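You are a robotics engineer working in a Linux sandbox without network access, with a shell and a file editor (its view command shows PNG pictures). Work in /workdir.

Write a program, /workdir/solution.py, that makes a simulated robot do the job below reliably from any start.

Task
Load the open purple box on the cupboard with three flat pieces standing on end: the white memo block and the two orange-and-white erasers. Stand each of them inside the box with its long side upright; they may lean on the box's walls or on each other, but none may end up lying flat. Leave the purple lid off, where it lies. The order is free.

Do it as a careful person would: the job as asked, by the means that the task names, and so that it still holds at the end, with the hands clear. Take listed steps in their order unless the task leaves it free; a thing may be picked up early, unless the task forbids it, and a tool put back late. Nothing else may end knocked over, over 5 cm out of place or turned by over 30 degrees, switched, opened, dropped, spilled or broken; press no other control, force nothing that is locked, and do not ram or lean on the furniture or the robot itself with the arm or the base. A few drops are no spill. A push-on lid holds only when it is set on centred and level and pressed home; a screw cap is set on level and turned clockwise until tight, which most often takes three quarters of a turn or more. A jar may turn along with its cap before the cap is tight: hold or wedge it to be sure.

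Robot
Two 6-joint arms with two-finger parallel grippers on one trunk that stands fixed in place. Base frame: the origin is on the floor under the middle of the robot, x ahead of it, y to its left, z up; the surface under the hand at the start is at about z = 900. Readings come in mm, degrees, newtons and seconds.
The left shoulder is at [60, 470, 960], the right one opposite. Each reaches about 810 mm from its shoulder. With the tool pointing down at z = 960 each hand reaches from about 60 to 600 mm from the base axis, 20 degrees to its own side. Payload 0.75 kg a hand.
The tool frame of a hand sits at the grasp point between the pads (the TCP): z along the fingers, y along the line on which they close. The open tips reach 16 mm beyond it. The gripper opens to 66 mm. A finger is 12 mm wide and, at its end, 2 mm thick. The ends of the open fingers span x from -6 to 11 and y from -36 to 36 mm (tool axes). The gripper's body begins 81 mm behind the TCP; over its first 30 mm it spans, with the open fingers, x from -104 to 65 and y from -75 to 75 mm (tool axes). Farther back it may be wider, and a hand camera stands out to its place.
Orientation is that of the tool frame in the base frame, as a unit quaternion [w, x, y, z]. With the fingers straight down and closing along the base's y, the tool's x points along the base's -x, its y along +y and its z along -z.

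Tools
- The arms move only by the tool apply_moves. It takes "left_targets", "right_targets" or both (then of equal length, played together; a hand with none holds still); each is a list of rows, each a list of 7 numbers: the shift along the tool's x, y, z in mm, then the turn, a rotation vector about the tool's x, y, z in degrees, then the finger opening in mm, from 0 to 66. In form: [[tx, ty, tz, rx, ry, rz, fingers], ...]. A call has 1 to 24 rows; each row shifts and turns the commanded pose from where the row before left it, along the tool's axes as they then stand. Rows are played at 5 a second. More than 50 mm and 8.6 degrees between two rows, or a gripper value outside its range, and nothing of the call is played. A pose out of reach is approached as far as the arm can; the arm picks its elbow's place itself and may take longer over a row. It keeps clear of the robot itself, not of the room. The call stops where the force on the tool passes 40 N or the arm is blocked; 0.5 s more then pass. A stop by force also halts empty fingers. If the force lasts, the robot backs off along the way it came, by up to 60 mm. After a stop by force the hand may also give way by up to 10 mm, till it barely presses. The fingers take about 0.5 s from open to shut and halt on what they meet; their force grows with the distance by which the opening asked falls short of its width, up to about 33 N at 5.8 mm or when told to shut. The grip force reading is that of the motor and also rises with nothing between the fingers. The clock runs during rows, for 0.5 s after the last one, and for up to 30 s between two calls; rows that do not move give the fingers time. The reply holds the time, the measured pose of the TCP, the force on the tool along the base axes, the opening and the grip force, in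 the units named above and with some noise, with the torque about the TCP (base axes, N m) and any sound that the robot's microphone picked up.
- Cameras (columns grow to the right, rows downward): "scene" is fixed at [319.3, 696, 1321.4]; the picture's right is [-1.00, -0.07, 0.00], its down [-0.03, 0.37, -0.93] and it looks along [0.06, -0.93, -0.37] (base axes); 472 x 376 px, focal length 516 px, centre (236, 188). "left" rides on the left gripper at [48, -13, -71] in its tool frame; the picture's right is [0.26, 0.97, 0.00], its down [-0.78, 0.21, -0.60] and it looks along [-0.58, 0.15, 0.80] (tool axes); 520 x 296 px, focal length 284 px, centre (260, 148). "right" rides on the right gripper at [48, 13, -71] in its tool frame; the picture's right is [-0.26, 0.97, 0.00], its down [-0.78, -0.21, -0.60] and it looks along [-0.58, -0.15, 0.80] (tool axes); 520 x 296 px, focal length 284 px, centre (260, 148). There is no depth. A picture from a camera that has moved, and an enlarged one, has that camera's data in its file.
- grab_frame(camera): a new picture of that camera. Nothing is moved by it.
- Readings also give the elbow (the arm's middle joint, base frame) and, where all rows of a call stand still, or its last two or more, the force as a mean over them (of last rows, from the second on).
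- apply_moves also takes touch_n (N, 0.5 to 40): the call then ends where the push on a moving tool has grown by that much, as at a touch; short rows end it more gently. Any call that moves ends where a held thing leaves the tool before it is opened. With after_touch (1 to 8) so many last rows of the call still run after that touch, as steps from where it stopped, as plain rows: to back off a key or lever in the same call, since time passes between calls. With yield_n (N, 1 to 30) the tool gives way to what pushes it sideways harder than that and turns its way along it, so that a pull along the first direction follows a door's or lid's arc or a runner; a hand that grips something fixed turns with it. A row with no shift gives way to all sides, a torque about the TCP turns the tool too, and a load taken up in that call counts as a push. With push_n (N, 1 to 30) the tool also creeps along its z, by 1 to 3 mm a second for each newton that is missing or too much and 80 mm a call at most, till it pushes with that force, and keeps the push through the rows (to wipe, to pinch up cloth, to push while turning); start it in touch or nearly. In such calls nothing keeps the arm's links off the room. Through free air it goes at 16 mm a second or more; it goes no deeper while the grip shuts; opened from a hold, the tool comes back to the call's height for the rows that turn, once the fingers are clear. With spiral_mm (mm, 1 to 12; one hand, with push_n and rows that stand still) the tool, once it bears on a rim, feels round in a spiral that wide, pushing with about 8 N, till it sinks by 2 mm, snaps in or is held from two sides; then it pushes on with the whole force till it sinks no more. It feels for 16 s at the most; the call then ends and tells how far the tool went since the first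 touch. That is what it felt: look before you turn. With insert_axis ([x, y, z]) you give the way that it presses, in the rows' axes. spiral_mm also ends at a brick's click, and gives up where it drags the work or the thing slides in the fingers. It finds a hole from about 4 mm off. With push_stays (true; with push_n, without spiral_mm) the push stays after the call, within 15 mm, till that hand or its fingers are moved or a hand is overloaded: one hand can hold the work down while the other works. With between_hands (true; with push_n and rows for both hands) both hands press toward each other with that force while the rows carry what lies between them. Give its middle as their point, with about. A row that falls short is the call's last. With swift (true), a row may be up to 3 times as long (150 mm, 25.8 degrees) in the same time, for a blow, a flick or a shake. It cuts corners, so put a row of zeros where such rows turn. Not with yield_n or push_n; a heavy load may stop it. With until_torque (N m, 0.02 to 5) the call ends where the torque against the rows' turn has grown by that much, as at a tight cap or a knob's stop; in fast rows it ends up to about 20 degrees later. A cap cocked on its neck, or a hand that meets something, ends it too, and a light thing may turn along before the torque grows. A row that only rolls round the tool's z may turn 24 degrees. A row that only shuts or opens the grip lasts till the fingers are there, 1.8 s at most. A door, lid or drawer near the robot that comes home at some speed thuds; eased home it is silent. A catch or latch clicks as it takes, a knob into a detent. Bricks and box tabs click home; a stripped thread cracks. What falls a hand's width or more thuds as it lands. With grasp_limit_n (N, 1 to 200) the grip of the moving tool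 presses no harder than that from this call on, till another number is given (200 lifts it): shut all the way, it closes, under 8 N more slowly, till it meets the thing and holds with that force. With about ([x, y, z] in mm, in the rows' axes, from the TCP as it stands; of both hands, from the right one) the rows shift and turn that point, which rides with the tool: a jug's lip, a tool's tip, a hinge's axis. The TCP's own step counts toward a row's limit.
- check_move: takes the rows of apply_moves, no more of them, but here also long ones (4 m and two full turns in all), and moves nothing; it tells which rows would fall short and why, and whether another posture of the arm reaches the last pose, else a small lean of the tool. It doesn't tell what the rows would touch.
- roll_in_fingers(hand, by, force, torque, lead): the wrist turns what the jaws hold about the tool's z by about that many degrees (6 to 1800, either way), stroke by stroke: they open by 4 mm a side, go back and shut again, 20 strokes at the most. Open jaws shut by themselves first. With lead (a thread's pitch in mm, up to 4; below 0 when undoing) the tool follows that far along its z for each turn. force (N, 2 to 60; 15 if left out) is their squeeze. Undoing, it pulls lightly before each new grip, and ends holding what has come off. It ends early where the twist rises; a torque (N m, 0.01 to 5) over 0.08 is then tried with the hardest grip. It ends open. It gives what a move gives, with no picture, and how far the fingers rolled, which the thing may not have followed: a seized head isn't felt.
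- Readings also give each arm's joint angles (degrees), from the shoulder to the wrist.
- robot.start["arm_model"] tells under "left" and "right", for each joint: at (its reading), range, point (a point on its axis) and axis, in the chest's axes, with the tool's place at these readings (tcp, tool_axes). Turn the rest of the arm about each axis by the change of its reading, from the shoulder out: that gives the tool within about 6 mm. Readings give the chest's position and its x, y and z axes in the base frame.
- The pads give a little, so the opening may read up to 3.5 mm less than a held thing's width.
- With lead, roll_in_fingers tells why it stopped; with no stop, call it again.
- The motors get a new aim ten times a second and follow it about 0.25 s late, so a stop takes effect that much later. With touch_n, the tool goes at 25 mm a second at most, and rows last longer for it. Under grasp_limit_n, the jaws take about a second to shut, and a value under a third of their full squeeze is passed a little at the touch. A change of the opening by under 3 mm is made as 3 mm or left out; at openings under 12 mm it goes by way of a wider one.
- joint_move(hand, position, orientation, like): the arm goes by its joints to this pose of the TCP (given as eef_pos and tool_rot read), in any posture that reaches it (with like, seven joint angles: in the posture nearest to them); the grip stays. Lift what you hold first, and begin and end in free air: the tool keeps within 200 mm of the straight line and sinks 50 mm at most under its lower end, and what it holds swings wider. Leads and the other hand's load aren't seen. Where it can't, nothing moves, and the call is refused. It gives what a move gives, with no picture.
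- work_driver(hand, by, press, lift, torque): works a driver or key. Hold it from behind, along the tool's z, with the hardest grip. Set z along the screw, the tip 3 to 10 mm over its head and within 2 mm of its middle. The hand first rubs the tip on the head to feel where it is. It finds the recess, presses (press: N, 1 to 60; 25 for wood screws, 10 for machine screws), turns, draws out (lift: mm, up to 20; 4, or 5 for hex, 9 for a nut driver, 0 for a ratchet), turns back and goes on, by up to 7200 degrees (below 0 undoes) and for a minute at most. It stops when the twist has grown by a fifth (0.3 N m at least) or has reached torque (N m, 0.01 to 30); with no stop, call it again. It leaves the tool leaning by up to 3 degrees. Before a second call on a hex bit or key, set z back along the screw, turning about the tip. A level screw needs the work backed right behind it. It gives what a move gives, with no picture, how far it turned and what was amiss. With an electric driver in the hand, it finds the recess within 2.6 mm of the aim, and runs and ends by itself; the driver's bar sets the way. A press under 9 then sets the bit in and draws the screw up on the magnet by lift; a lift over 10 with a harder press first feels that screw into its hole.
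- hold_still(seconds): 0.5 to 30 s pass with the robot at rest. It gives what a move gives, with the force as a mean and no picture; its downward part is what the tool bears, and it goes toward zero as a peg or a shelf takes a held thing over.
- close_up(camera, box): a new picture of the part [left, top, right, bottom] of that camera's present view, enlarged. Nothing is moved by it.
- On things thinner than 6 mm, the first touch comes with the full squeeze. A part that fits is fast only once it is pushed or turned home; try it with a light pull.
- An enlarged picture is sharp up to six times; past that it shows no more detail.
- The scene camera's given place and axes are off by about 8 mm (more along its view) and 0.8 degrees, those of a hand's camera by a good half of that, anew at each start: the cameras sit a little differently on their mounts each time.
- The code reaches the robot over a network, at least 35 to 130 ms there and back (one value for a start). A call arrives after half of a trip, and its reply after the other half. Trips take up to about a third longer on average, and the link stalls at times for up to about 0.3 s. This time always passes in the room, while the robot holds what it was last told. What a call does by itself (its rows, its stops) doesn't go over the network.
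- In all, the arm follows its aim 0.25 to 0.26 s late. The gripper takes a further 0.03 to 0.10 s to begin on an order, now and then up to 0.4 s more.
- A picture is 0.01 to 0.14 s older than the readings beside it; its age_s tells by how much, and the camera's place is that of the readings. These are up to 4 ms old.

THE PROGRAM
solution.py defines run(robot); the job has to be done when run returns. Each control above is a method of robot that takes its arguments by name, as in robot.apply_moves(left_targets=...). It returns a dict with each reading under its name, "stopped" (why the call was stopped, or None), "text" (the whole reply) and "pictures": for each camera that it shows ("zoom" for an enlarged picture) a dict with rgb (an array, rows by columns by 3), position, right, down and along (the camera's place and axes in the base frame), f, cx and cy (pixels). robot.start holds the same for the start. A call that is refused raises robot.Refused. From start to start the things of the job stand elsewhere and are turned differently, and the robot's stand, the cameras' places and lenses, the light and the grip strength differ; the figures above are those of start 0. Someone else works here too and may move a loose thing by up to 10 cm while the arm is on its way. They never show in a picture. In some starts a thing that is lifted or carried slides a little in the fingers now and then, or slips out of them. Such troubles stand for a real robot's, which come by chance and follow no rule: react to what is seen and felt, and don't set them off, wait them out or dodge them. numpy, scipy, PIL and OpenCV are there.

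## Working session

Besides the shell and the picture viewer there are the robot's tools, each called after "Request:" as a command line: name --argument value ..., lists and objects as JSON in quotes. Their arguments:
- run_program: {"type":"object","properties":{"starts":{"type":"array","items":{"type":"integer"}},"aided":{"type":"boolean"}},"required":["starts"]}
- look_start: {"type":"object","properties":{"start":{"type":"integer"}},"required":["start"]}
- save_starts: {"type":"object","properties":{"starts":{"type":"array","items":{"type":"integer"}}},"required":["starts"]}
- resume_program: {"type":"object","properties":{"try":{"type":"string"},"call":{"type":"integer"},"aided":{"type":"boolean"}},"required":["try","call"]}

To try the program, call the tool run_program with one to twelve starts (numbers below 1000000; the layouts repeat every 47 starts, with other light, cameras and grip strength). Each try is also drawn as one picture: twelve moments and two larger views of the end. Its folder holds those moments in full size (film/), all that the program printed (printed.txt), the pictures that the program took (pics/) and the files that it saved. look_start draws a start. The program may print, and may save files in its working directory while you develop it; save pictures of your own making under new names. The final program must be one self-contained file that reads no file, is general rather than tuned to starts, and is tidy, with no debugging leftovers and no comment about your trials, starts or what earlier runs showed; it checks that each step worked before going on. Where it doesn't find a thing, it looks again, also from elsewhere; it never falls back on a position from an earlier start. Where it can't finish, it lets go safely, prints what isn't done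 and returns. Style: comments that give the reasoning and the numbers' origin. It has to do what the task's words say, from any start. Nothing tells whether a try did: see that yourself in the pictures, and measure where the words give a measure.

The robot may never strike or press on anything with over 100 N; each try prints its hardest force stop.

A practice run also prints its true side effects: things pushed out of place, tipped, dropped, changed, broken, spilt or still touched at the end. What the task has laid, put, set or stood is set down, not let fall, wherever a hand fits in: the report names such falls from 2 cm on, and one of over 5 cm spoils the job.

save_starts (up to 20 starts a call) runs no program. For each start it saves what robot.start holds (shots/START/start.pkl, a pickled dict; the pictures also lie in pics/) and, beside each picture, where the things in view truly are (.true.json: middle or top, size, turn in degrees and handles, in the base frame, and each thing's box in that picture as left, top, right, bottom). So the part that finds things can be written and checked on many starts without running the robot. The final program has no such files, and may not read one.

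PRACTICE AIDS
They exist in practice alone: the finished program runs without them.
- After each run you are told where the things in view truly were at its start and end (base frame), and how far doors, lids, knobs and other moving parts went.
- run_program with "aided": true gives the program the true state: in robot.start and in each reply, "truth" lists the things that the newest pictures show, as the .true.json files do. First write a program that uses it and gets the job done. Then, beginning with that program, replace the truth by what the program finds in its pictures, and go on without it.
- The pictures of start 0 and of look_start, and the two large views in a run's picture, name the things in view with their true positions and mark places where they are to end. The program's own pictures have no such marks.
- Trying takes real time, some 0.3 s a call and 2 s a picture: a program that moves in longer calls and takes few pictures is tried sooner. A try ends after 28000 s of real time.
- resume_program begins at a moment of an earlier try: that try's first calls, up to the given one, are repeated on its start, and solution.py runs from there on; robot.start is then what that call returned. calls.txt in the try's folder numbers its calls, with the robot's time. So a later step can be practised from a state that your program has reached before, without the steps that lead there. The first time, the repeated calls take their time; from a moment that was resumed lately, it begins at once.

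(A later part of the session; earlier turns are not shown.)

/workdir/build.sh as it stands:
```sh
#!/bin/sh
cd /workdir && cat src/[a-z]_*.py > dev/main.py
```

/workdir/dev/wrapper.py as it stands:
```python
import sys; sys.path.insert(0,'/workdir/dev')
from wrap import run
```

```bash
cd /workdir; cat src/a_head.py src/b_shapes.py src/e_world.py; cat dev/wrap.py; cat dev/extra.py
```

```text
"""Stand the memo block and the two erasers on end in the open purple box.

A piece that lies flat is pinched across its width near one end, with the hand leaning towards
the other end.  Rolled over by half a turn and leant a little further, the same grasp holds the
piece upright, and the fingers stay above the box's rim while it is set down.

The joint readings are off by some degrees, so each arm is first calibrated by looking at the box
from several postures, and every grasp and placing is aimed from a fresh, close picture.

Lengths are in mm and angles in degrees.  A pose is a 4 x 4 matrix, in the base frame unless its
name or description says otherwise.
"""
import copy
import functools
import itertools
from collections import namedtuple

import cv2
import numpy as np
from scipy.spatial.transform import Rotation

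TABLE = 900.0           # height of the cupboard's top, from the robot's description
AREA = np.array([(250, -400), (800, 450)])      # corners of what the arms can reach at that height
DEG = np.pi / 180


class Trouble(Exception):
    """A step did not work; the message says what was seen or felt."""


class Overload(Trouble):
    """A move was stopped by the force reading."""


# ----------------------------------------------------------------------------------- geometry

def rot_y(angle):
    c, s = np.cos(angle * DEG), np.sin(angle * DEG)
    return np.array([[c, 0, s], [0, 1, 0], [-s, 0, c]])


def rot_z(angle):
    c, s = np.cos(angle * DEG), np.sin(angle * DEG)
    return np.array([[c, -s, 0], [s, c, 0], [0, 0, 1]])


def turn(vector):
    return Rotation.from_rotvec(vector, degrees=True).as_matrix()


def turn_vector(rotation):
    return Rotation.from_matrix(rotation).as_rotvec(degrees=True)


def pose(rotation=np.eye(3), place=(0, 0, 0)):
    matrix = np.eye(4)
    matrix[:3, :3], matrix[:3, 3] = rotation, place
    return matrix


def inverse(frame):
    return pose(frame[:3, :3].T, -frame[:3, :3].T @ frame[:3, 3])


def carry(frame, points):
    """Points given in the frame, in the axes that the frame itself is given in."""
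    return points @ frame[:3, :3].T + frame[:3, 3]


def shifted(frame, shift):
    return pose(frame[:3, :3], frame[:3, 3] + shift)


def nudged(frame, change):
    """The frame shifted by change[:3] and turned about its own origin by change[3:]."""
    return pose(turn(change[3:]) @ frame[:3, :3], frame[:3, 3] + change[:3])


def difference(frame, start):
    """The change that nudges start onto frame."""
    return np.r_[frame[:3, 3] - start[:3, 3], turn_vector(frame[:3, :3] @ start[:3, :3].T)]


def both_blocks(rotation):
    """Turns a change (shift and turn) into other axes."""
    return np.kron(np.eye(2), rotation)


def bearing(vector):
    return np.arctan2(vector[1], vector[0]) / DEG


def wrapped(angle, period=360):
    return (angle + period / 2) % period - period / 2


def ramp(value, zero, one):
    return np.clip((value - zero) / (one - zero), 0, 1)


def tool_pose(place, heading, tilt, roll=0):
    """Fingers down, then leant by tilt to point along heading; the camera is underneath at
    roll 0 and on top at roll 180."""
    return pose(rot_z(heading) @ rot_y(180 - tilt) @ rot_z(roll), place)


# ------------------------------------------------------------------------------------- shapes
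# Sizes were measured by fitting these models to enlarged pictures.  The frame of a thing sits in
# its middle, with x along its length and z across its thickness (the box's: upwards).

def rounded_rectangle(width, depth, radius, steps=4):
    arc = np.linspace(0, np.pi / 2, steps)
    corners = [(1, 1), (-1, 1), (-1, -1), (1, -1)]
    return np.vstack([np.c_[x * (width / 2 - radius) + radius * np.cos(arc + i * np.pi / 2),
                            y * (depth / 2 - radius) + radius * np.sin(arc + i * np.pi / 2)]
                      for i, (x, y) in enumerate(corners)])


def layers(*rings):
    """Corner points of a solid from (outline, height) pairs."""
    return np.vstack([np.c_[ring, np.full(len(ring), height)] for ring, height in rings])


def cuboid(size):
    return np.array(list(itertools.product((-.5, .5), repeat=3))) * size


def rounded_cuboid(size, radius):
    length, width, thickness = size
    rings = []
    for end, angle in itertools.product((-1, 1), (0, 45 * DEG, 90 * DEG)):
        inset = radius * (1 - np.cos(angle))
        rings.append((rounded_rectangle(length - 2 * inset, width - 2 * inset, radius - inset + .01, 3),
                      end * (thickness / 2 - radius + radius * np.sin(angle))))
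    return layers(*rings)


# size: the bounding box; hull: corner points; colour: of the hull's outline;
# symmetry: the turn about z after which it looks the same; sleeve: a band round it, or None.
Kind = namedtuple("Kind", "name size hull colour symmetry sleeve")
Sleeve = namedtuple("Sleeve", "section start end")

BOX_WALL, BOX_FLOOR, BOX_CORNER = 3.0, 4.0, 7.7
BOX = Kind("box", np.array([100, 102, 58.5]),
           layers((rounded_rectangle(100, 102, BOX_CORNER), 29.25), (rounded_rectangle(100, 102, BOX_CORNER), -24.35),
                  (rounded_rectangle(97.1, 99.1, 6.2), -27.8), (rounded_rectangle(90.2, 92.2, 2.8), -29.25)),
           "purple", 180, None)
MEMO = Kind("memo block", np.array([82, 58, 14.2]), cuboid([82, 58, 14.2]), "white", 180, None)
ERASER = Kind("eraser", np.array([61.6, 22, 11.6]), rounded_cuboid([61.6, 21.6, 11.2], 1.5), "white", 360,
              Sleeve(np.array([(11, 5.8), (-11, 5.8), (-11, -5.8), (11, -5.8)]), -29.3, 8.3))
# A dropped piece may come to rest on its narrow side.
MEMO_ON_EDGE = MEMO._replace(size=MEMO.size[[0, 2, 1]], hull=MEMO.hull[:, [0, 2, 1]])
ERASER_ON_EDGE = ERASER._replace(size=ERASER.size[[0, 2, 1]], hull=ERASER.hull[:, [0, 2, 1]],
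                                 sleeve=ERASER.sleeve._replace(section=ERASER.sleeve.section[::-1, ::-1]))


def lying(kind, x, y, yaw):
    return pose(rot_z(yaw), (x, y, TABLE + kind.size[2] / 2))


def upright(kind, end, heading, lean):
    """A piece on its foot at the origin, the face it lay on towards heading and leaning that way."""
    rotation = rot_z(heading) @ rot_y(lean) @ rot_y(90) @ np.diag([1, -1, -1]) @ rot_z(0 if end > 0 else 180)
    return pose(rotation, (0, 0, -(kind.hull @ rotation[2]).min()))


def is_upright(place):
    return abs(place[2, 0]) > np.cos(25 * DEG)


def resting(kind, end, x, y, yaw):
    """On the cupboard: flat if end is 0, or else on that end, its upper face turned to the robot."""
    return shifted(upright(kind, end, wrapped(yaw, 180), 0), (x, y, TABLE)) if end else lying(kind, x, y, yaw)


def finger(side, opening):
    """Corner points of a finger in the tool frame, as the hand camera shows it: a wedge."""
    sections = [(16, (-1.05, 8.9), (0, 1.8)), (-30, (-17.2, 18.1), (4.3, 21.9)),
                (-50, (-24.2, 22.1), (6.2, 30.6))]
    return np.array([(x, side * (opening / 2 + y), z) for z, xs, ys in sections for x in xs for y in ys])


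# -------------------------------------------------------------------------------- calibration

class Thing:
    """The box or a piece, with its pose as last seen."""

    def __init__(self, kind, place):
        self.kind, self.pose = kind, place
        self.spot = None          # its entry in the Survey, while it has not been moved
        self.standing = False     # stands in the box

    def moved(self, shift):
        """The thing as it would be after this shift."""
        other = copy.copy(self)
        other.pose = shifted(self.pose, shift)
        return other


# whiten: turns a miss of seen into standard deviations; spot: index of the (x, y, yaw) seen.
Sighting = namedtuple("Sighting", "arm joints kind seen whiten spot")


class Survey:
    """Least squares over all sightings for the arms' errors and the places of the things.
    That things lie level on the cupboard is what pins the arms' errors down."""

    # How large the errors are: joint offsets, the shoulder's shift, the tool's shift and turn.
    ERRORS = np.array([1.5, 1, 1, 3, 2.5, 3, 3, 3, 3, 1, 1, 1, .3, .3, .3])
    # What the model leaves unexplained in a sighting: mm along, and degrees about, the camera's axes.
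    FLOOR = np.array([.5, .5, .8, .4, .4, .3])

    def __init__(self, arms):
        self.arms, self.sightings, self.spots, self.cost = arms, [], [], 0

    def adjust(self, passes):
        """Gauss-Newton with Cauchy weights, so that one bad fit can't spoil the rest."""
        count = len(self.ERRORS)
        prior = np.r_[np.tile(self.ERRORS, 2), np.full(3 * len(self.spots), 1e3)] ** -2
        for _ in range(passes):
            errors = np.concatenate([arm.errors for arm in self.arms] + [np.zeros(3 * len(self.spots))])
            normal, pull, self.cost = np.diag(prior), -prior * errors, prior @ errors ** 2
            for arm, joints, kind, seen, whiten, spot in self.sightings:
                tool, place = arm.tool(joints), lying(kind, *self.spots[spot])
                camera = tool @ arm.mount
                miss = whiten @ difference(seen, inverse(camera) @ place)
                moves = np.c_[arm.chain(joints + arm.errors[:6])[1], np.eye(6)[:, :3], both_blocks(tool[:3, :3])]
                moves[:3] += np.cross(moves[3:].T, place[:3, 3] - tool[:3, 3]).T * DEG
                slope = whiten @ both_blocks(camera[:3, :3].T) @ np.c_[-moves, np.eye(6)[:, [0, 1, 5]]]
                index = np.r_[count * self.arms.index(arm) + np.arange(count), 2 * count + 3 * spot + np.arange(3)]
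                trust = 1 / (1 + miss @ miss / 30)
                normal[np.ix_(index, index)] += trust * slope.T @ slope
                pull[index] += trust * slope.T @ miss
                self.cost += 30 * np.log1p(miss @ miss / 30)
            change = np.linalg.solve(normal, pull)
            for arm, part in zip(self.arms, change[:2 * count].reshape(2, -1)):
                arm.errors = arm.errors + part
            self.spots = list(self.spots + change[2 * count:].reshape(-1, 3))

    def add(self, arm, picture, thing, fit):
        """Takes in a sighting and sets the thing's pose from it."""
        place, weight, turned = picture.camera @ fit.seen, fit.weight, np.eye(4)
        if thing.spot is not None:
            # The fit may have turned a symmetric thing round; the box is square to within its walls.
            off = self.spots[thing.spot][2] - bearing(place[:, 0])
            turned = pose(rot_z(off - wrapped(off, 90 if thing.kind is BOX else thing.kind.symmetry)))
        seen = fit.seen @ turned
        spread = np.linalg.inv(weight + 1e-4 * np.eye(6)) + np.diag(self.FLOOR ** 2)
        whiten = np.linalg.cholesky(np.linalg.inv(spread)).T
        before = [arm.errors for arm in self.arms], self.spots, self.cost
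        for spot in (thing.spot, None):
            if spot is None:
                thing.spot = len(self.spots)
                self.spots = self.spots + [np.r_[place[:2, 3], bearing((place @ turned)[:, 0])]]
            self.sightings.append(Sighting(arm, picture.joints, thing.kind, seen, whiten, thing.spot))
            self.adjust(3 if arm.calibrated else 8)
            if spot is None or self.cost < before[2] + 25:
                break
            # It does not square with the earlier ones, so the thing has been moved: a new spot.
            self.sightings.pop()
            for each, errors in zip(self.arms, before[0]):
                each.errors = errors
            self.spots = before[1]
        # Near this posture the picture is the better guide; the survey fills in what it leaves open.
        picture.camera = arm.tool(picture.joints) @ arm.mount
        expected = inverse(picture.camera) @ lying(thing.kind, *self.spots[thing.spot])
        leeway = np.diag((1.5 * self.FLOOR) ** -2)
        seen = nudged(expected, np.linalg.solve(weight + leeway, weight @ difference(seen, expected)))
        thing.pose = picture.camera @ seen @ (inverse(turned) if thing.kind is BOX else np.eye(4))


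"dev wrapper: runs main with logging"
import sys,pickle,time,traceback,numpy as np
sys.path.insert(0,'/workdir/dev')
import main as m, dbg, cv2
LOG=open('log.txt','w'); state={'t':0,'truth':None,'n':0,'calls':0}; PICS=[]; FITS=[]; SENDS=[]
def log(*a): print('[%d %.0f]'%(state['calls'],state['t']),*a,file=LOG,flush=True)
r1=lambda v:np.round(v,1)
def P(M): return '%s yaw %.1f tilt %.1f'%(r1(M[:3,3]),m.bearing(M[:,0]),np.degrees(np.arccos(np.clip(M[2,2],-1,1))))
class Proxy:
    def __init__(s,r): s.r=r; s.start=r.start; s.Refused=r.Refused
    def __getattr__(s,n):
        f=getattr(s.r,n)
        def g(**k):
            x=f(**k); state['calls']+=1; state['t']=x.get('time_s',state['t']); state['reply']=x
            if x.get('truth'): state['truth']=x['truth']
            if x.get('stopped'): log('STOP',x['text'][:600])
            if n in('apply_moves','joint_move'):
                ex=[l for l in x['text'].split('\n') if l and 'joints allow' not in l and not l.startswith(('left_','right_','time_s','chest'))]
                if ex and ex!=state.get('ex'): log('  text',' | '.join(ex)[:300]); state['ex']=ex
            for p in (x.get('pictures') or {}).values(): state['shot']=p
            return x
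        return g
def hook(obj,name,after=None,before=None):
    f=getattr(obj,name)
    def g(*a,**k):
        if before: before(*a,**k)
        t=time.process_time()
        try: r=f(*a,**k)
        except m.Trouble as e:
            if not getattr(e,'told',0): log('TROUBLE in',name,e); e.told=1
            raise
        state['dt']=time.process_time()-t
        if after: after(r,*a,**k)
        return r
    setattr(obj,name,g)
def tr():
    T=state['truth']; T=T.get('things',T) if isinstance(T,dict) else T
    return ' '.join('%s%s t%s;'%(t['name'][:1],str([int(v) for v in t['centre']]).replace(' ',''),t.get('tilt')) for t in T or [] if t['name'] in('eraser','memo block') and 'centre' in t)
def onpic(p,arm,*a,**k):
    p.id=len(PICS); p.call=state['calls']
    for q in PICS[-6:-4]:
        if 'pic' in q: q['hidden']=q.pop('pic').hidden>.5
    PICS.append(dict(shot=state['shot'],arm=arm.name,cast=p.cast,joints=p.joints,camera=p.camera,mount=arm.mount,width=arm.width,truth=state['truth'],call=state['calls'],pic=p))
def onfit(f,p,kind,guess,spread,slack):
    FITS.append(dict(id=p.id,kind=kind.name,guess=guess,spread=spread,slack=slack,fit=f and tuple(f)))
def install():
    hook(m.Arm,'picture',onpic); hook(m,'fit_thing',onfit)
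    hook(m.Arm,'settle',lambda r,a,t,*x,**k: log('  settle' if r else 'SETTLE FAILED',a.name,r1(m.difference(a.tool(),t))))
    hook(m.Arm,'move',lambda r,a,t,*x,**k: log('  move',a.name,r1(t[:3,3]),'err',r1(m.difference(a.tool(),t)),'q',np.round(a.joints),'F',state['reply'][a.name+'_ft_force']))
    hook(m.Arm,'swing',lambda r,a,q: log('  swing',a.name,r1(a.tool()[:3,3]),'q',np.round(a.joints),'dq',r1(a.joints-q)))
    hook(m.Arm,'jump',lambda r,a,q: log('  jump',a.name,r1(a.tool()[:3,3]),'q',np.round(a.joints),'dq',r1(a.joints-q)))
    hook(m.Arm,'grip',lambda r,a,o,**k: log('  grip',a.name,o,a.width,state['reply'][a.name+'_finger_force']))
    def b(s,a,p,t,f): state['c0']=s.cost; state['p0']=t.pose
    hook(m.Survey,'add',lambda r,s,a,p,t,f: log(' seen#%d'%p.id,a.name,t.kind.name,'%.2f/%.2f'%(f.match,f.shown),'spot',t.spot,'dc %.1f'%(s.cost-state['c0']),P(t.pose),'d',r1(m.difference(t.pose,state['p0'])[:3])),b)
    hook(m.Job,'look',lambda r,j,a,t,**k: r or log('LOOK FAILED #%d'%(len(PICS)-1),t.kind.name))
    hook(m.Job,'calibrate',lambda r,j,a: log('calibrated' if a.calibrated else 'NOT CALIBRATED',a.name,r1(a.errors)))
    hook(m.Job,'find_mount',lambda r,j,a: log('mount',a.name,r1(m.difference(a.mount,a.reported_mount))))
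    hook(m.Job,'pick',None,lambda j,p,pl,*x: log('PICK',p.kind.name,pl.arm.name,pl.end,pl.tilt,'cost %.1f'%pl.cost))
    def sb(a,c,**k): state['s0']=(a.joints.copy(),a.command.copy())
    hook(m.Arm,'send',lambda r,a,c,**k: SENDS.append((state['calls'],a.name,*state['s0'],np.array(c),a.joints.copy(),a.lag_errors.copy())),sb)
    import extra; extra.install(m,hook,log,state,PICS,FITS,tr,P)
def run(robot,fn=None):
    install()
    try: (fn or m.run)(Proxy(robot))
    except Exception: log(traceback.format_exc()); traceback.print_exc(limit=-2,file=sys.stdout)
    for p in PICS:
        if 'pic' in p: p['hidden']=p.pop('pic').hidden>.5
    pickle.dump(dict(pics=PICS,fits=FITS,sends=SENDS,start=dict(robot.start)),open('log.pkl','wb'))
    print('done t',state['t'],'calls',state['calls'])
import numpy as np
def install(m,hook,log,state,PICS,FITS,tr,P):
    r1=lambda v:np.round(v,1)
    def chb(j): state['h0']=j.load.hold
    def ch(ok,j):
        a,p,h=j.load[:3]; d=m.difference(h,state['h0']); f=FITS[-1]['fit']
        big=np.abs(m.carry(h,p.kind.hull)-m.carry(state['h0'],p.kind.hull)).max()>2.5
        log(('' if big or not ok else ' ')+'hold#%d'%(len(PICS)-1),ok,f and '%.2f/%.2f'%f[2:4],r1(d),'at',P(a.tool()@h),'w',a.width,tr())
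    hook(m.Job,'check_hold',ch,chb)
    hook(m.Job,'seen_standing',lambda r,j,a,p: log((' ' if r else '')+'standing#%d'%(len(PICS)-1),r,p.kind.name[:4],FITS[-1]['fit'] and '%.2f/%.2f'%FITS[-1]['fit'][2:4],r1(p.pose[:3,3]),'lean %.0f'%np.degrees(np.arccos(abs(p.pose[2,0])))))
    hook(m.Job,'put',lambda r,j: log('PUT done',tr()))
    hook(m.Job,'let_go',None,lambda j,o: log('let go',P(j.load.arm.tool()@j.load.hold),'q',np.round(j.load.arm.joints[[2,4]])))
    hook(m.Job,'lay',None,lambda j,pl: log('LAY',r1(pl.grasp[:3,3])))
    hook(m.Job,'draw',lambda r,j,p,pl: log('drawn',P(p.pose)),lambda j,p,pl: log('DRAW',P(p.pose),'->',r1(pl.place[:2,3]),'open %.0f'%pl.opening))
    hook(m.Job,'recover',None,lambda j: log('RECOVER',tr()))
    import cv2
    hook(m.Job,'make_chart',lambda r,j: cv2.imwrite('chart%d.png'%state['calls'],j.chart.bare*255))

    hook(m.Job,'lower',lambda r,j,s,d: log('lowered' if r else 'BLOCKED',r1(m.difference(j.load.arm.tool(),d))))
    hook(m.Job,'inspect',lambda r,j,p: log('inspected, unseen',[x.kind.name for x in r]))
    hook(m.Job,'find_box',None,lambda j,a: log('FIND BOX'))
    hook(m.Picture,'lacks',lambda r,p,c,x: log('lacks#%d'%(len(PICS)-1),r))
    hook(m.Arm,'inch',lambda r,a,p: log('inched',a.name,r1(m.difference(a.tool(),a.tool(p[-1])))))
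    hook(m.Job,'hoist',lambda r,j,p: log('hoist',[np.round(t[:3,3]).tolist() for t in r],'%.1fs'%state['dt']))
    mode=open('/workdir/dev/mode.txt').read().split()
    if 'press' in mode:
        t0=m.touches; m.touches=lambda a,p:[t for t in t0(a,p) if not t.hooked]
    if 'boxmove' in mode:
        g=np.random.default_rng(); v0=m.Job.aim_into_box; seen=set()
        def aim(j):
            if id(j.load.piece) not in seen:
                seen.add(id(j.load.piece))
                for i in range(50):
                    d=m.rot_z(g.uniform(0,360))[:,0]*g.uniform(50,100); c=j.box.pose[:3,3]
                    ch=m.pose(place=c+d)@m.pose(m.rot_z(g.uniform(-20,20)))@m.pose(place=-c)
                    if d[0]<25: break
                for t in [j.box]+j.standing(): t.pose=ch@t.pose
                j.survey.spots=j.survey.spots+[np.r_[j.box.pose[:2,3],m.bearing(j.box.pose[:,0])]]; j.box.spot=None
                j.survey.spots=j.survey.spots[:-1]
                log('FAKE BOX',P(j.box.pose))
            return v0(j)
        m.Job.aim_into_box=aim
    hook(m.Job,'seen_fallen',lambda r,j,a,p: log('fallen#%d'%(len(PICS)-1),r,FITS[-1]['fit'] and '%.2f/%.2f'%FITS[-1]['fit'][2:4],P(p.pose)))
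    if 'topple' in mode:
        # lets an eraser go leaning backwards, to practise fetching it out again
        l0=m.Job.let_go; count=[0]; which=int(mode[mode.index('topple')+1])
        def lg(j,o):
            a,p,h,_=j.load; T=a.tool()@h
            if p.kind.name=='eraser' and abs(T[2,0])>.9:
                count[0]+=1
                if count[0]==which:
                    f=m.rot_z(m.bearing(a.tool()[:,2])); foot=T[:3,3]-(0,0,31)
                    R=m.pose(place=foot+(0,0,1.5)-3*f[:,0])@m.pose(f@m.rot_y(-15)@f.T)@m.pose(place=-foot)
                    t=a.tool(); a.move(m.shifted(t,(0,0,4)),3); a.move(R@t,3); log('TOPPLING')
                    l0(j,o); a.rest(); p.pose=T; a.move(m.shifted(t,(0,0,3)),3); return
            l0(j,o)
        m.Job.let_go=lg
    hook(m.Job,'slide_box',lambda r,j,p: log('slid',P(j.box.pose),r1(j.slid)),lambda j,p: log('SLIDE',P(j.box.pose),'->',r1(p.shift[:2]),'head %.0f tilt %.0f cost %.1f'%(m.bearing(p.start[:,2]),np.degrees(np.arccos(-p.start[2,2])),p.cost)))
    hook(m.Job,'make_way',lambda r,j,w: log(' make_way',r,'%.0fs'%state['dt']))
```

```bash
cd /workdir; cat src/d_arm.py src/g_scout.py
```

```text
# ---------------------------------------------------------------------------------------- arm

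# Links and joint ranges from robot.start["arm_model"].  The joints are waist, shoulder, elbow,
# forearm roll, wrist pitch and wrist roll, with the signs made alike for both arms.
UPPER_ARM, FOREARM, HAND = np.array([59.55, 0, 300]), 300.0, 200.0
LOWEST = np.array([-175, -104, 2, -175, 5, -175])      # the wrist is kept bent one way, so it never flips
HIGHEST = np.array([175, 70, 178, 175, 126, 175])
STRAIGHT = np.arctan2(UPPER_ARM[0], UPPER_ARM[2]) / DEG       # the elbow's angle at full stretch
STRETCHED = 55                                                # under this, friction can read as over 30 N
WIDE = 66.0                                                   # the fingers' full opening


def friction_lag(reach):
    """Measured less commanded angle of each joint after it has risen, and after it has fallen, as
    measured on these arms; the shoulder's grows with the wrist's level distance from it."""
    return (np.array([-.16, .002 * reach - .7, -.05, -.25, -.2, -.4]),
            np.array([.16, .0045 * reach + .25, .85, .25, .4, .15]))


def between(start, end, step, angle):
    """Poses along the straight way from start (left out) to end."""
    change = difference(end, start)
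    count = int(max(np.linalg.norm(change[:3]) / step, np.linalg.norm(change[3:]) / angle)) + 1
    return [nudged(start, change * (i + 1) / count) for i in range(count)]


class Arm:
    """One arm with its camera.  Poses going in and out are true ones, as far as calibrated."""

    def __init__(self, robot, name):
        self.robot, self.name = robot, name
        self.side = 1 if name == "left" else -1
        self.signs = np.array([-self.side, 1, 1, -self.side, 1, -self.side])
        self.shoulder = np.add(robot.start["chest position"], robot.start["arm_model"][name]["point"][1])
        # What calibration finds: joint offsets, the shoulder's shift, the tool's shift and turn.
        self.errors = np.zeros(15)
        self.lag_errors = np.zeros((2, 6))
        self.read(robot.start)
        self.assume(self.joints)
        self.opening = WIDE
        self.reported_mount = inverse(self.chain(self.joints)[0]) @ camera_frame(robot.start["pictures"][name])
        self.mount = self.reported_mount
        self.calibrated = False
        self.failed = []          # poses at which the handling went wrong

    # kinematics

    def chain(self, joints):
        """The tool's pose, and how it changes with each joint (6 x 6), for an ideal arm."""
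        waist = rot_z(joints[0])
        upper = waist @ rot_y(joints[1])
        fore = upper @ rot_y(joints[2])
        rolled = fore @ rot_z(joints[3])
        hand = rolled @ rot_y(joints[4]) @ rot_z(joints[5])
        elbow = self.shoulder + upper @ UPPER_ARM
        wrist = elbow + fore[:, 2] * FOREARM
        tip = wrist + hand[:, 2] * HAND
        axes = np.array([waist[:, 2], waist[:, 1], waist[:, 1], fore[:, 2], rolled[:, 1], hand[:, 2]])
        pivots = np.array([self.shoulder, self.shoulder, elbow, wrist, wrist, wrist])
        return pose(hand, tip), np.c_[np.cross(axes, tip - pivots) * DEG, axes].T

    def tool(self, joints=None):
        """The true pose of the tool at these readings, or now."""
        ideal = self.chain((self.joints if joints is None else joints) + self.errors[:6])[0]
        return shifted(ideal, self.errors[6:9]) @ nudged(np.eye(4), self.errors[9:])

    def solve(self, target, bend=8):
        """The readings at which the tool is at target, with the elbow bent by at least so much and
        the other joints off their stops; None if there are none."""
        ideal = shifted(target @ inverse(nudged(np.eye(4), self.errors[9:])), -self.errors[6:9])
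        wrist = ideal[:3, 3] - HAND * ideal[:3, 2] - self.shoulder
        upper = np.linalg.norm(UPPER_ARM)
        cosine = (wrist @ wrist - upper ** 2 - FOREARM ** 2) / (2 * upper * FOREARM)
        if not -1 < cosine < np.cos(bend * DEG):
            return None
        elbow = np.arccos(cosine)
        shoulder = (np.arctan2(np.hypot(*wrist[:2]), wrist[2])
                    - np.arctan2(FOREARM * np.sin(elbow), upper + FOREARM * cosine))
        hand = (rot_z(bearing(wrist)) @ rot_y((shoulder + elbow) / DEG)).T @ ideal[:3, :3]
        joints = np.array([bearing(wrist), shoulder / DEG - STRAIGHT, elbow / DEG + STRAIGHT, bearing(hand[:, 2]),
                           np.arccos(np.clip(hand[2, 2], -1, 1)) / DEG, bearing(hand[2] * [-1, 1, 1])])
        joints = wrapped(joints - self.errors[:6])
        return joints if (joints > LOWEST + 2).all() and (joints < HIGHEST - 2).all() else None

    def inward(self, tool):
        """The level direction from the wrist to the shoulder."""
        return -rot_z(bearing(tool[:3, 3] - HAND * tool[:3, 2] - self.shoulder))[:, 0]

    def within_reach(self, target, bend=20):
        """Target, drawn towards the shoulder as far as it takes to reach it; or None."""
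        poses = (shifted(target, self.inward(target) * distance) for distance in range(0, 200, 3))
        return next((near for near in poses if self.solve(near, bend) is not None), None)

    def doubt(self, tool):
        """A cost for going where something has gone wrong before."""
        return 3 * sum(np.linalg.norm(difference(tool, other)) < 20 for other in self.failed)

    def refined(self, joints, reported):
        """Joint readings come to .1 degree, a millimetre at the tool; its pose tells more."""
        ideal, slope = self.chain(joints)
        weights = np.array([10, 10, 10, 8, 8, 8])
        slope, miss = slope * weights[:, None], difference(reported, ideal) * weights
        return joints + np.linalg.solve(slope.T @ slope + 100 * np.eye(6), slope.T @ miss)

    # moving

    def read(self, reply):
        w, x, y, z = reply[self.name + "_tool_rot"]
        reported = pose(Rotation.from_quat([x, y, z, w]).as_matrix(), reply[self.name + "_eef_pos"])
        self.joints = self.refined(np.delete(reply[self.name + "_joint angles"], 2) * self.signs, reported)
        self.width = reply[self.name + "_opening"]

    def assume(self, command):
        """Notes the joint angles that the robot is taken to be commanding; rows count from there."""
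        self.command, self.aim = command, self.chain(command)[0]

    def take(self, reply):
        """Reads the reply to a move.  After a stop the robot commands a pose that it has measured."""
        self.read(reply)
        if reply["stopped"]:
            self.assume(self.joints)
            raise (Overload if "force" in reply["stopped"] else Trouble)(f"the {self.name} arm {reply['stopped']}")

    def expected_lag(self, joints):
        reach = (rot_y(joints[1]) @ (UPPER_ARM + rot_y(joints[2])[:, 2] * FOREARM))[0]
        return np.array(friction_lag(reach)) + self.lag_errors

    def send(self, commands, **options):
        """Plays commanded joint angles as rows, split to stay under the limits of a row."""
        poses, rows = [self.chain(self.command)[0]], []
        for command in commands:
            poses += between(poses[-1], self.chain(command)[0], 45, 8)
        for target in poses[1:]:
            # Rows count to a tenth only, so what is rounded off is carried over to the next.
            step = inverse(self.aim) @ target
            row = np.r_[step[:3, 3], turn_vector(step[:3, :3])].round(1)
            self.aim = self.aim @ pose(turn(row[3:]), row[:3])
            rows.append([*row.tolist(), self.opening])
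        self.command = commands[-1]
        for first in range(0, len(rows), 24):
            self.take(self.robot.apply_moves(**{self.name + "_targets": rows[first:first + 24]}, **options))

    def lead(self, path, free=False):
        """Takes the joints through path, each command leading by the joint's friction lag, and returns
        the last of these.  If the hand ends free of any touch, what it is left short of improves them."""
        lag, last, commands = self.joints - self.command, self.joints, []
        runs = np.zeros(6)        # how far each joint has gone since it last turned back
        for joints in path:
            change = np.where(np.abs(joints - last) > .02, joints - last, 0)
            ahead = np.select([change > 0, change < 0], self.expected_lag(joints), lag)
            if not commands:
                commands.append(last - lag - .8 * (ahead - lag))     # take up the slack first
            commands.append(joints - ahead)
            runs = np.where(change * runs < 0, change, runs + change)
            lag, last = ahead, joints
        self.send(commands)
        if free:
            # A Kalman step.  The robot's own aim scatters from move to move by .35 mm and .12
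            # degrees, which is a degree at a stretched elbow; a lag is known to .35 degrees.
            driven = np.flatnonzero(np.abs(runs) > .25)
            scatter = (np.linalg.inv(self.chain(self.joints)[1]) * np.repeat([.35, .12], 3))[driven]
            gain = np.linalg.inv(np.eye(len(driven)) + scatter @ scatter.T / .35 ** 2)
            self.lag_errors[(runs[driven] < 0).astype(int), driven] += gain @ (self.joints - last)[driven]
            self.lag_errors = np.clip(self.lag_errors, -1, 1)
        return lag

    def lift(self, joints):
        """To a degree above both these joints and the present ones, at shoulder and elbow."""
        change = np.minimum(self.joints - joints, 0)[1:3] - 1
        return self.lead([joints + np.r_[0, change, 0, -change.sum(), 0]])

    def inch(self, path):
        """Goes on along path after a stop.  While the arm is stretched, shoulder and elbow first
        both rise and then both sink at each step, so that their friction reads as some 10 N only."""
        path = path[np.argmin(np.abs(path - self.joints).sum(1)):]
        # The arm has sagged since the robot took its new command; a lift shows where that lies.
        lag = self.lift(self.joints)
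        self.assume(self.joints - lag)
        for joints in path:
            if min(joints[2], self.joints[2]) < STRETCHED:
                self.lift(joints)
            self.lead([joints])
            if np.linalg.norm((self.tool() - self.tool(joints))[:3, 3]) > 25:
                raise Trouble(f"the {self.name} hand has met something")

    def follow(self, path, free=True):
        """Like lead.  But when a stretched elbow turns against the shoulder, their friction alone
        can read as the 40 N that stop a move, so such a stop is not taken for a collision at once."""
        for stops in itertools.count():
            try:
                return self.inch(path) if stops else self.lead(path, free)
            except Overload:
                if self.joints[2] > STRETCHED or stops == 3:
                    raise

    def move(self, target, step=15, free=True):
        """In a straight line, by step mm a row."""
        if target is None or self.solve(target, 3) is None:
            raise Trouble(f"a pose is out of the {self.name} arm's reach")
        path = [self.solve(way, 3) for way in between(self.tool(), target, step, step / 3)]
        path = [joints for joints in path if joints is not None]
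        if np.abs(np.diff([self.joints] + path, axis=0)).max() > 45:
            raise Trouble(f"the {self.name} arm would have to flip a joint on a straight way")
        self.follow(path, free)

    def settle(self, target, level, height):
        """Corrects until the readings put the tool within so many mm of target, level and in
        height; returns whether that came to less than three times as much."""
        for tries in itertools.count():
            left = np.linalg.norm((self.tool() - target)[:3, 3] / (level, level, height))
            if left < 1 + tries / 4 or tries == 5:
                return left < 3
            # The joints slide true only when all of them move, so each try takes a short run-up.
            self.move(shifted(target, 3 * self.inward(target) + (0, 0, 5)), 4)
            self.move(target, 4)

    def swing(self, joints):
        """By the joints, for long ways in free air."""
        count = int(np.abs(joints - self.joints).max() / 5) + 2
        self.follow(np.linspace(self.joints, joints, count)[1:])

    def jump(self, joints):
        """The robot's own joint move, which also brings its command and ours back into step."""
        rising, falling = self.expected_lag(joints)
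        command = joints - np.where(joints > self.joints, rising, falling)
        target = self.chain(command)[0]
        try:
            reply = self.robot.joint_move(
                hand=self.name, position=target[:3, 3].tolist(),
                orientation=np.roll(Rotation.from_matrix(target[:3, :3]).as_quat(), 1).tolist(),
                like=np.insert(command * self.signs, 2, 0).tolist())
            self.assume(command)
            self.take(reply)
            self.send([command])       # a still row lets the arm come to rest
        except (self.robot.Refused, Overload) as refusal:
            if isinstance(refusal, Overload) and self.joints[2] > STRETCHED:
                raise
            self.swing(joints)

    def rest(self):
        """Reads the arm afresh, once all has come to rest."""
        self.read(self.robot.hold_still(seconds=1))

    def grip(self, opening, **options):
        self.opening = float(opening)
        self.send([self.command] * 3, **options)

    # seeing

    def picture(self, whole=None, around=None):
        """A new picture; given the whole view and pixels in it, an enlarged one of these."""
        if whole is None:
            shot = self.robot.grab_frame(camera=self.name)["pictures"][self.name]
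        else:
            size = np.array(whole.hidden.shape[::-1])
            low, high = np.clip(around.min(0) - 6, 0, size), np.clip(around.max(0) + 6, 0, size)
            half = size / 2 * np.clip(((high - low) / size).max(), 1 / 6, 1)     # sharp up to six times
            middle = np.clip((low + high) / 2, half, size - half)
            box = np.r_[middle - half, middle + half].round(1).tolist()
            shot = self.robot.close_up(camera=self.name, box=box)["pictures"]["zoom"]
        picture = Picture(shot, None if whole is None else whole.cast)
        picture.joints = self.refined(self.joints, camera_frame(shot) @ inverse(self.reported_mount))
        picture.camera = self.tool(picture.joints) @ self.mount
        return picture

    def hide_fingers(self, picture):
        for side in (-1, 1):
            picture.hide(carry(inverse(self.mount), finger(side, self.width)))


# ------------------------------------------------------------------ getting about and looking

# Hand poses over the cupboard as (x, y towards the arm's own side, tilt): the usual ones, and more.
OVERLOOKS = [(450, 210, 55), (450, 60, 55), (420, 60, 30), (420, 210, 30), (420, 290, 40)]
MORE_OVERLOOKS = [(480, 0, 62), (480, 140, 62), (450, 280, 55), (380, 280, 25), (380, 140, 20), (380, 0, 20)]
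# What to look for, as (kind, the end that it stands on or 0): pieces lying, and as a fall may leave them.
LYING = [(MEMO, 0), (ERASER, 0), (ERASER_ON_EDGE, 0)]
UPENDED = [(MEMO, 1), (MEMO_ON_EDGE, 0), (ERASER, 1), (ERASER, -1)]
HIGH = TABLE + 265      # the fingertips pass over the books, which are 235 mm tall


def level_spread(picture, across, height, tilt, yaw):
    """Covariance, in the camera's axes, of a pose known to so many mm and degrees in the room's."""
    axes = both_blocks(picture.camera[:3, :3].T)
    return axes @ np.diag([across, across, height, tilt, tilt, yaw]) ** 2 @ axes.T


def berth(arm):
    """The room to leave round things in free air: a swinging arm sags by a centimetre or so, and
    until it is calibrated its hand may be 2 cm from where it reads."""
    return 25 if arm.calibrated else 45


# A piece in the fingers: its pose in the tool frame, and the Pick by which it was taken.
Load = namedtuple("Load", "arm piece hold pick")


class Scout:
    """Moves the hands through free air, and keeps track of where things are."""

    def __init__(self, robot):
        self.robot, self.arms = robot, [Arm(robot, "left"), Arm(robot, "right")]
        self.survey = Survey(self.arms)
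        self.box, self.pieces, self.load, self.chart = None, [], None, None
        self.slid = np.zeros(3)       # how far the robot itself has moved the box

    def things(self, but=None):
        """The box and the pieces that are at rest."""
        held = self.load and self.load.piece
        return [thing for thing in [self.box] + self.pieces if thing not in (None, but, held)]

    def standing(self):
        return [piece for piece in self.pieces if piece.standing]

    def load_of(self, arm):
        return self.load if self.load and self.load.arm is arm else None

    # getting about

    def travel(self, arm, target):
        """Swings to target, by way of higher poses where the direct swing would come too low."""
        if target is None or arm.solve(target) is None:
            raise Trouble(f"a pose is out of the {arm.name} arm's reach")
        load = self.load_of(arm)
        held = load and (load.piece.kind, load.hold)
        lowest = carry(load.hold, load.piece.kind.hull) if load else np.array([[0, 0, 20]])
        # A load stays above the rim of the box, which may not be where it was last seen.
        floor = TABLE + (BOX.size[2] + 15 if load else 30)

        def clear(start, end):
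            tools = [arm.tool(joints) for joints in np.linspace(start, end, 16)]
            return (min(carry(tool, lowest)[:, 2].min() for tool in tools) > floor
                    and clearance(tools, arm.opening, self.things(), held) > berth(arm))

        def raised(tool, height):
            high = arm.within_reach(shifted(tool, (0, 0, TABLE + height - tool[2, 3])), 28)
            return tool if high is None or tool[2, 3] > TABLE + height - 5 else high

        here = arm.tool()
        for height in (0, 160, 220, 280):
            first, last = raised(here, height), raised(target, height)
            if clear(arm.joints if first is here else arm.solve(first), arm.solve(last)):
                break
        if first is not here:
            arm.move(first, 30)
        (arm.swing if load else arm.jump)(arm.solve(last))
        if last is not target:
            arm.move(target, 30)

    def park(self, arm):
        """Before its own shoulder, high up and out of the other arm's way."""
        self.travel(arm, tool_pose((270, 380 * arm.side, HIGH), -20 * arm.side, 0))

    def bring(self, arm, target):
        """Takes one arm to work, after the other has made room."""
        for other in self.arms:
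            if other is not arm and other.tool()[1, 3] * other.side < 340:
                self.park(other)
        self.travel(arm, target)

    def working(self):
        """The calibrated arms, beginning with the one that is out over the cupboard."""
        return sorted((arm for arm in self.arms if arm.calibrated), key=lambda arm: arm.tool()[1, 3] * arm.side)

    def overlook(self, arm, x, y, tilt):
        """High over the cupboard, with the camera on top of the hand and looking down."""
        self.bring(arm, arm.within_reach(tool_pose((x, y * arm.side, HIGH), 0, tilt, 180)))

    def aimed(self, arm, target, aside, tilt, roll):
        """The nearest pose that shows target between the fingertips, the hand pointing aside from
        the line from the shoulder; None if it is out of reach."""
        frame = tool_pose((0, 0, 0), bearing(target - arm.shoulder) + aside, tilt, roll)
        camera = frame @ arm.mount
        beyond = max(thing.pose[1, 3] for thing in self.things()) + 200       # where the books may be
        for distance in range(210, 520, 15):
            tool = shifted(frame, target - carry(camera, np.array([0, -.1, 1]) * distance))
            body = carry(tool, BODY)
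            if (tool[2, 3] > TABLE + 125 and arm.solve(tool, 28) is not None
                    and clearance([tool], WIDE, self.things()) > berth(arm)
                    and (body[body[:, 1] > beyond, 2] > HIGH).all()):
                return tool
        return None

    # looking

    def view(self, arm, subject=None, whole=None, around=None):
        """A picture in which what is known to be in front of the subject is marked as hiding it."""
        picture, load = arm.picture(whole, around), self.load_of(arm)
        arm.hide_fingers(picture)
        if load and load.piece is subject:
            return picture
        if load:
            picture.hide(carry(inverse(arm.mount) @ load.hold, load.piece.kind.hull), 5)
        eye = inverse(picture.camera)
        for thing in self.things(subject) if arm.calibrated and subject else []:
            corners = carry(eye @ thing.pose, thing.kind.hull)
            nearer = np.linalg.norm((eye @ thing.pose)[:3, 3]) < np.linalg.norm((eye @ subject.pose)[:3, 3])
            if corners[:, 2].min() < 10 or not (nearer or lies_in(self.box, subject.pose)):
                continue
            if thing is self.box:
                picture.hide(corners, window=corners[thing.kind.hull[:, 2] > 0])
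            elif thing.standing:
                picture.hide(corners, 5)
        return picture

    def enlarged(self, arm, subject, whole, seen):
        return self.view(arm, subject, whole, whole.project(carry(seen, subject.kind.hull)))

    def measure(self, arm, whole, thing, guess, shown):
        """Fits a thing that rests on the cupboard near guess, in the whole view and then in an
        enlarged one, and takes it in.  At least the share shown of its outline must be in view."""
        height, tilt = (3, 1.5) if arm.calibrated else (15, 4)
        kind, spread = thing.kind, level_spread(whole, 20, height, tilt, 10)
        rough = fit_thing(whole, kind, inverse(whole.camera) @ guess, spread, 8)
        if not convincing(rough, .4, shown):
            return False
        close = self.enlarged(arm, thing, whole, rough.seen)
        # The box is 2 mm from square, which only an enlarged picture of most of it can tell.
        fit = best_fit(fit_thing(close, kind, rough.seen @ pose(rot_z(quarter)), spread, 3)
                       for quarter in ((0, 90) if kind is BOX and rough.shown > .6 else (0,)))
        if not convincing(fit, .65 if arm.calibrated else .8, shown):
            return False
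        place, before = close.camera @ fit.seen, thing.pose
        rise, slant = place[2, 3] - TABLE - kind.size[2] / 2, np.arccos(min(1, place[2, 2])) / DEG
        # Seen from above, the lid has the box's outline, but it lies 50 mm lower.
        level = (abs(rise) < 7 and slant < 6) if arm.calibrated else (abs(rise) < 25 and slant < 10)
        if level and (kind is BOX or not lies_in(self.box, place)):
            self.survey.add(arm, close, thing, fit)
        elif kind is not BOX and fit.match > .8 and -4 < carry(place, kind.hull)[:, 2].min() - TABLE < 18:
            thing.pose, thing.spot = place, None          # it stands on end, or rests on something flat
            thing.standing = lies_in(self.box, place) and is_upright(place)
        else:
            return False
        if thing is self.box:
            skew = bearing(thing.pose[:, 0]) - bearing(before[:, 0])
            change = thing.pose @ pose(rot_z(wrapped(skew, 90) - skew)) @ inverse(before)
            for piece in self.standing():
                piece.pose = change @ piece.pose
        return True

    def look(self, arm, thing, shown=.45):
        """Looks for a thing where it was, and else as far round there as someone may have moved it."""
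        whole, place = self.view(arm, thing), thing.pose[:2, 3]
        if arm.calibrated and self.measure(arm, whole, thing, thing.pose, shown):
            return True
        guesses = search(whole, thing.kind, place - 130, place + 130)
        if not arm.calibrated and thing is not self.box:
            # Such an arm sees all things out of place, and could take one eraser for the other.
            guesses = [guess for guess in guesses if np.linalg.norm(guess[:2, 3] - place) < 35]
        return any(self.measure(arm, whole, thing, guess, max(shown, .35))
                   for guess in guesses if not self.known(thing.kind, guess, but=thing))

    def find_box(self, arm):
        """Looks from high up for the box, which someone may have moved."""
        for view in OVERLOOKS + MORE_OVERLOOKS:
            self.overlook(arm, *view)
            if self.look(arm, self.box, shown=.3):
                return
        raise Trouble("the box is no longer to be seen")

    def known(self, kind, place, but=None):
        """Whether another thing of this name is known to be there."""
        return any(thing.kind.name == kind.name and np.linalg.norm((thing.pose - place)[:2, 3]) < 20
                   for thing in self.things(but))

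    def missing(self, kind):
        count = sum(thing.kind.name == kind.name for thing in [self.box] + self.pieces if thing)
        return count < (2 if kind.name == ERASER.name else 1)

    def discover(self, arm, wanted):
        """Takes in those of the wanted things that the camera shows and that are still missing."""
        picture = self.view(arm)
        for kind, end in wanted:
            for guess in search(picture, kind, *AREA, end) if self.missing(kind) else []:
                # Beyond the cupboard's edge, a patch of grey floor can pass for something tall and white.
                if self.known(kind, guess) or (wanted is UPENDED and not self.chart.is_on_top(guess)):
                    continue
                thing = Thing(kind, guess)
                if self.missing(kind) and self.measure(arm, picture, thing, guess, .7):
                    if kind is BOX:
                        self.box = thing
                    else:
                        self.pieces.append(thing)

    def sweep(self, arms, wanted, rounds=(OVERLOOKS, MORE_OVERLOOKS)):
        """Looks over the cupboard, from more and more places, until nothing wanted is missing."""
        def complete():
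            return not any(self.missing(kind) for kind, _ in wanted)

        for views, arm in itertools.product(rounds, arms):
            for view in views:
                if not complete():
                    self.overlook(arm, *view)
                    self.discover(arm, wanted)
        return complete()

    def make_chart(self):
        pictures = []
        for arm, view in itertools.product(self.working(), OVERLOOKS):
            self.overlook(arm, *view)
            picture = self.view(arm)
            for thing in self.things():
                picture.hide(carry(inverse(picture.camera) @ thing.pose, thing.kind.hull), 3)
            pictures.append(picture)
        self.chart = Chart(pictures)

    # calibrating

    def find_mount(self, arm):
        """The fingertips must show against something bright, so it goes on until two pictures agree."""
        mounts = []
        for view in ((400, 90, 35), (400, 10, 30), (450, 150, 25), (360, 50, 35), (480, 60, 30)):
            self.overlook(arm, *view)
            mount = fit_mount(arm.picture(), arm.reported_mount, arm.width)
            if mount is not None:
                arm.mount = mount
                if any(np.abs(difference(mount, other)).max() < .7 for other in mounts):
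                    return
                mounts.append(mount)

    def calibrate(self, arm):
        """Looks from postures (aside, tilt, roll) like those of the work to come: at the box, which
        is large and like nothing else, or at a piece if the arm gets much nearer to that."""
        good = 0
        for posture in [(20, 50, 180), (-25, 55, 180), (-45, 35, 180), (45, 35, 180), (0, 5, 0), (45, 10, 0),
                        (-45, 10, 0), (15, 65, 180), (-20, 20, 0), (25, 25, 0), (-12, 40, 180), (0, 60, 180)]:
            favour = 120 if good else 400       # by how many mm the box may be farther off than a piece
            views = [(self.aimed(arm, thing.pose[:3, 3], *posture), thing) for thing in self.things()]
            views = [(np.linalg.norm((tool - thing.pose)[:3, 3]) - favour * (thing is self.box), tool, thing)
                     for tool, thing in views if tool is not None]
            if views and good < 7:
                _, tool, thing = min(views, key=lambda view: view[0])
                self.bring(arm, tool)
                good += self.look(arm, thing)
        arm.calibrated = good >= 3
        for piece in self.pieces:       # the survey has shifted with what it has learnt
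            if piece.spot is not None:
                piece.pose = lying(piece.kind, *self.survey.spots[piece.spot])

    def get_bearings(self):
        """Finds the box, calibrates the arms (first the one that is nearer to it) and charts the top."""
        for arm in self.arms:
            # Straight up first: the hand may start among tall things.
            here = arm.tool()
            arm.move(arm.within_reach(shifted(here, (min(0, 290 - here[0, 3]), 0, max(0, HIGH - here[2, 3])))), 30)
        for arm in self.arms:
            self.park(arm)
        raw = [arm for arm in self.arms if not arm.calibrated]
        for arm in raw:
            self.find_mount(arm)
        if not self.sweep(self.arms[::-1], [(BOX, 0)]):
            raise Trouble("the box is nowhere to be seen")
        for arm in sorted(raw, key=lambda arm: np.linalg.norm(self.box.pose[:3, 3] - arm.shoulder)):
            self.calibrate(arm)
            self.sweep([arm] * arm.calibrated, LYING, [OVERLOOKS])
        if not self.working():
            raise Trouble("the cameras do not make out the box")
        self.make_chart()
```

```bash
cd /workdir; cat dev/mode.txt; ./build.sh; cp dev/wrapper.py solution.py
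```

```text
(no output)
```

Request:
run_program --starts '[46,328,375]' --aided true

```text
start 46: the program ran to its end; ended at 1061 s after 810 calls; force stops 2, the hardest at 40 N; side effects: none; picture: runs/047_start46/film.png
truly, at the start (base frame, mm): memo block middle [727.0, -211.0, 907.0], turned -56.0 degrees; slot box top [581.0, -201.0, 904.0], turned -125.0 degrees; eraser middle [549.0, -57.0, 906.0], turned 94.0 degrees; eraser middle [400.0, -71.0, 906.0], turned 50.0 degrees; slotted lid middle [488.0, -332.0, 904.0], turned -45.0 degrees; slot box middle [581.0, -201.0, 929.0], turned -125.0 degrees
truly, at the end (base frame, mm): memo block middle [584.0, -186.0, 945.0], turned 53.0 degrees; slot box top [571.0, -169.0, 904.0], turned -127.0 degrees; eraser middle [587.0, -138.0, 935.0], turned 168.0 degrees; eraser middle [606.0, -185.0, 935.0], turned 168.0 degrees; slotted lid middle [488.0, -332.0, 904.0], turned -45.0 degrees; slot box middle [571.0, -169.0, 929.0], turned -127.0 degrees
truly, parts that move: right cupboard door slides from 0 (shut) to 335 (open) mm: 0 at the start, 0 to 0 on the way, 0 at the end
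Trouble: the memo block can't be taken as planned.
All three pieces were stood in the box. The last look did not show one eraser.
done t 1060.5 calls 810

start 328: the program ran to its end; ended at 669 s after 492 calls; force stops 0; side effects: none; picture: runs/047_start328/film.png
truly, at the start (base frame, mm): memo block middle [727.0, -210.0, 907.0], turned -55.0 degrees; slot box top [581.0, -201.0, 904.0], turned -125.0 degrees; eraser middle [549.0, -57.0, 906.0], turned 94.0 degrees; eraser middle [400.0, -71.0, 906.0], turned 50.0 degrees; slotted lid middle [488.0, -332.0, 904.0], turned -45.0 degrees; slot box middle [581.0, -201.0, 929.0], turned -125.0 degrees
truly, at the end (base frame, mm): memo block middle [564.0, -175.0, 945.0], turned 146.0 degrees; slot box top [552.0, -191.0, 904.0], turned -125.0 degrees; eraser middle [572.0, -222.0, 935.0], turned -163.0 degrees; eraser middle [589.0, -170.0, 935.0], turned -163.0 degrees; slotted lid middle [488.0, -332.0, 904.0], turned -45.0 degrees; slot box middle [552.0, -191.0, 929.0], turned -125.0 degrees
truly, parts that move: right cupboard door slides from 0 (shut) to 335 (open) mm: 0 at the start, 0 to 0 on the way, 0 at the end
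Trouble: the right arm stopped in row 3 (right hand): the held thing left the tool; the commanded pose is now the measured one.
All three pieces were stood in the box.
done t 669.0 calls 492

start 375: the program ran to its end; ended at 684 s after 495 calls; force stops 0; side effects: none; picture: runs/047_start375/film.png
truly, at the start (base frame, mm): memo block middle [727.0, -211.0, 907.0], turned -56.0 degrees; slot box top [581.0, -201.0, 904.0], turned -125.0 degrees; eraser middle [549.0, -57.0, 906.0], turned 94.0 degrees; eraser middle [400.0, -71.0, 906.0], turned 50.0 degrees; slotted lid middle [488.0, -332.0, 904.0], turned -45.0 degrees; slot box middle [581.0, -201.0, 929.0], turned -125.0 degrees
truly, at the end (base frame, mm): memo block middle [585.0, -182.0, 945.0], turned 56.0 degrees; slot box top [565.0, -173.0, 904.0], turned -125.0 degrees; eraser middle [579.0, -137.0, 935.0], turned -176.0 degrees; eraser middle [601.0, -185.0, 935.0], turned -176.0 degrees; slotted lid middle [488.0, -332.0, 904.0], turned -45.0 degrees; slot box middle [565.0, -173.0, 929.0], turned -125.0 degrees
truly, parts that move: right cupboard door slides from 0 (shut) to 335 (open) mm: 0 at the start, 0 to 0 on the way, 0 at the end
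All three pieces were stood in the box.
done t 683.7 calls 495
```

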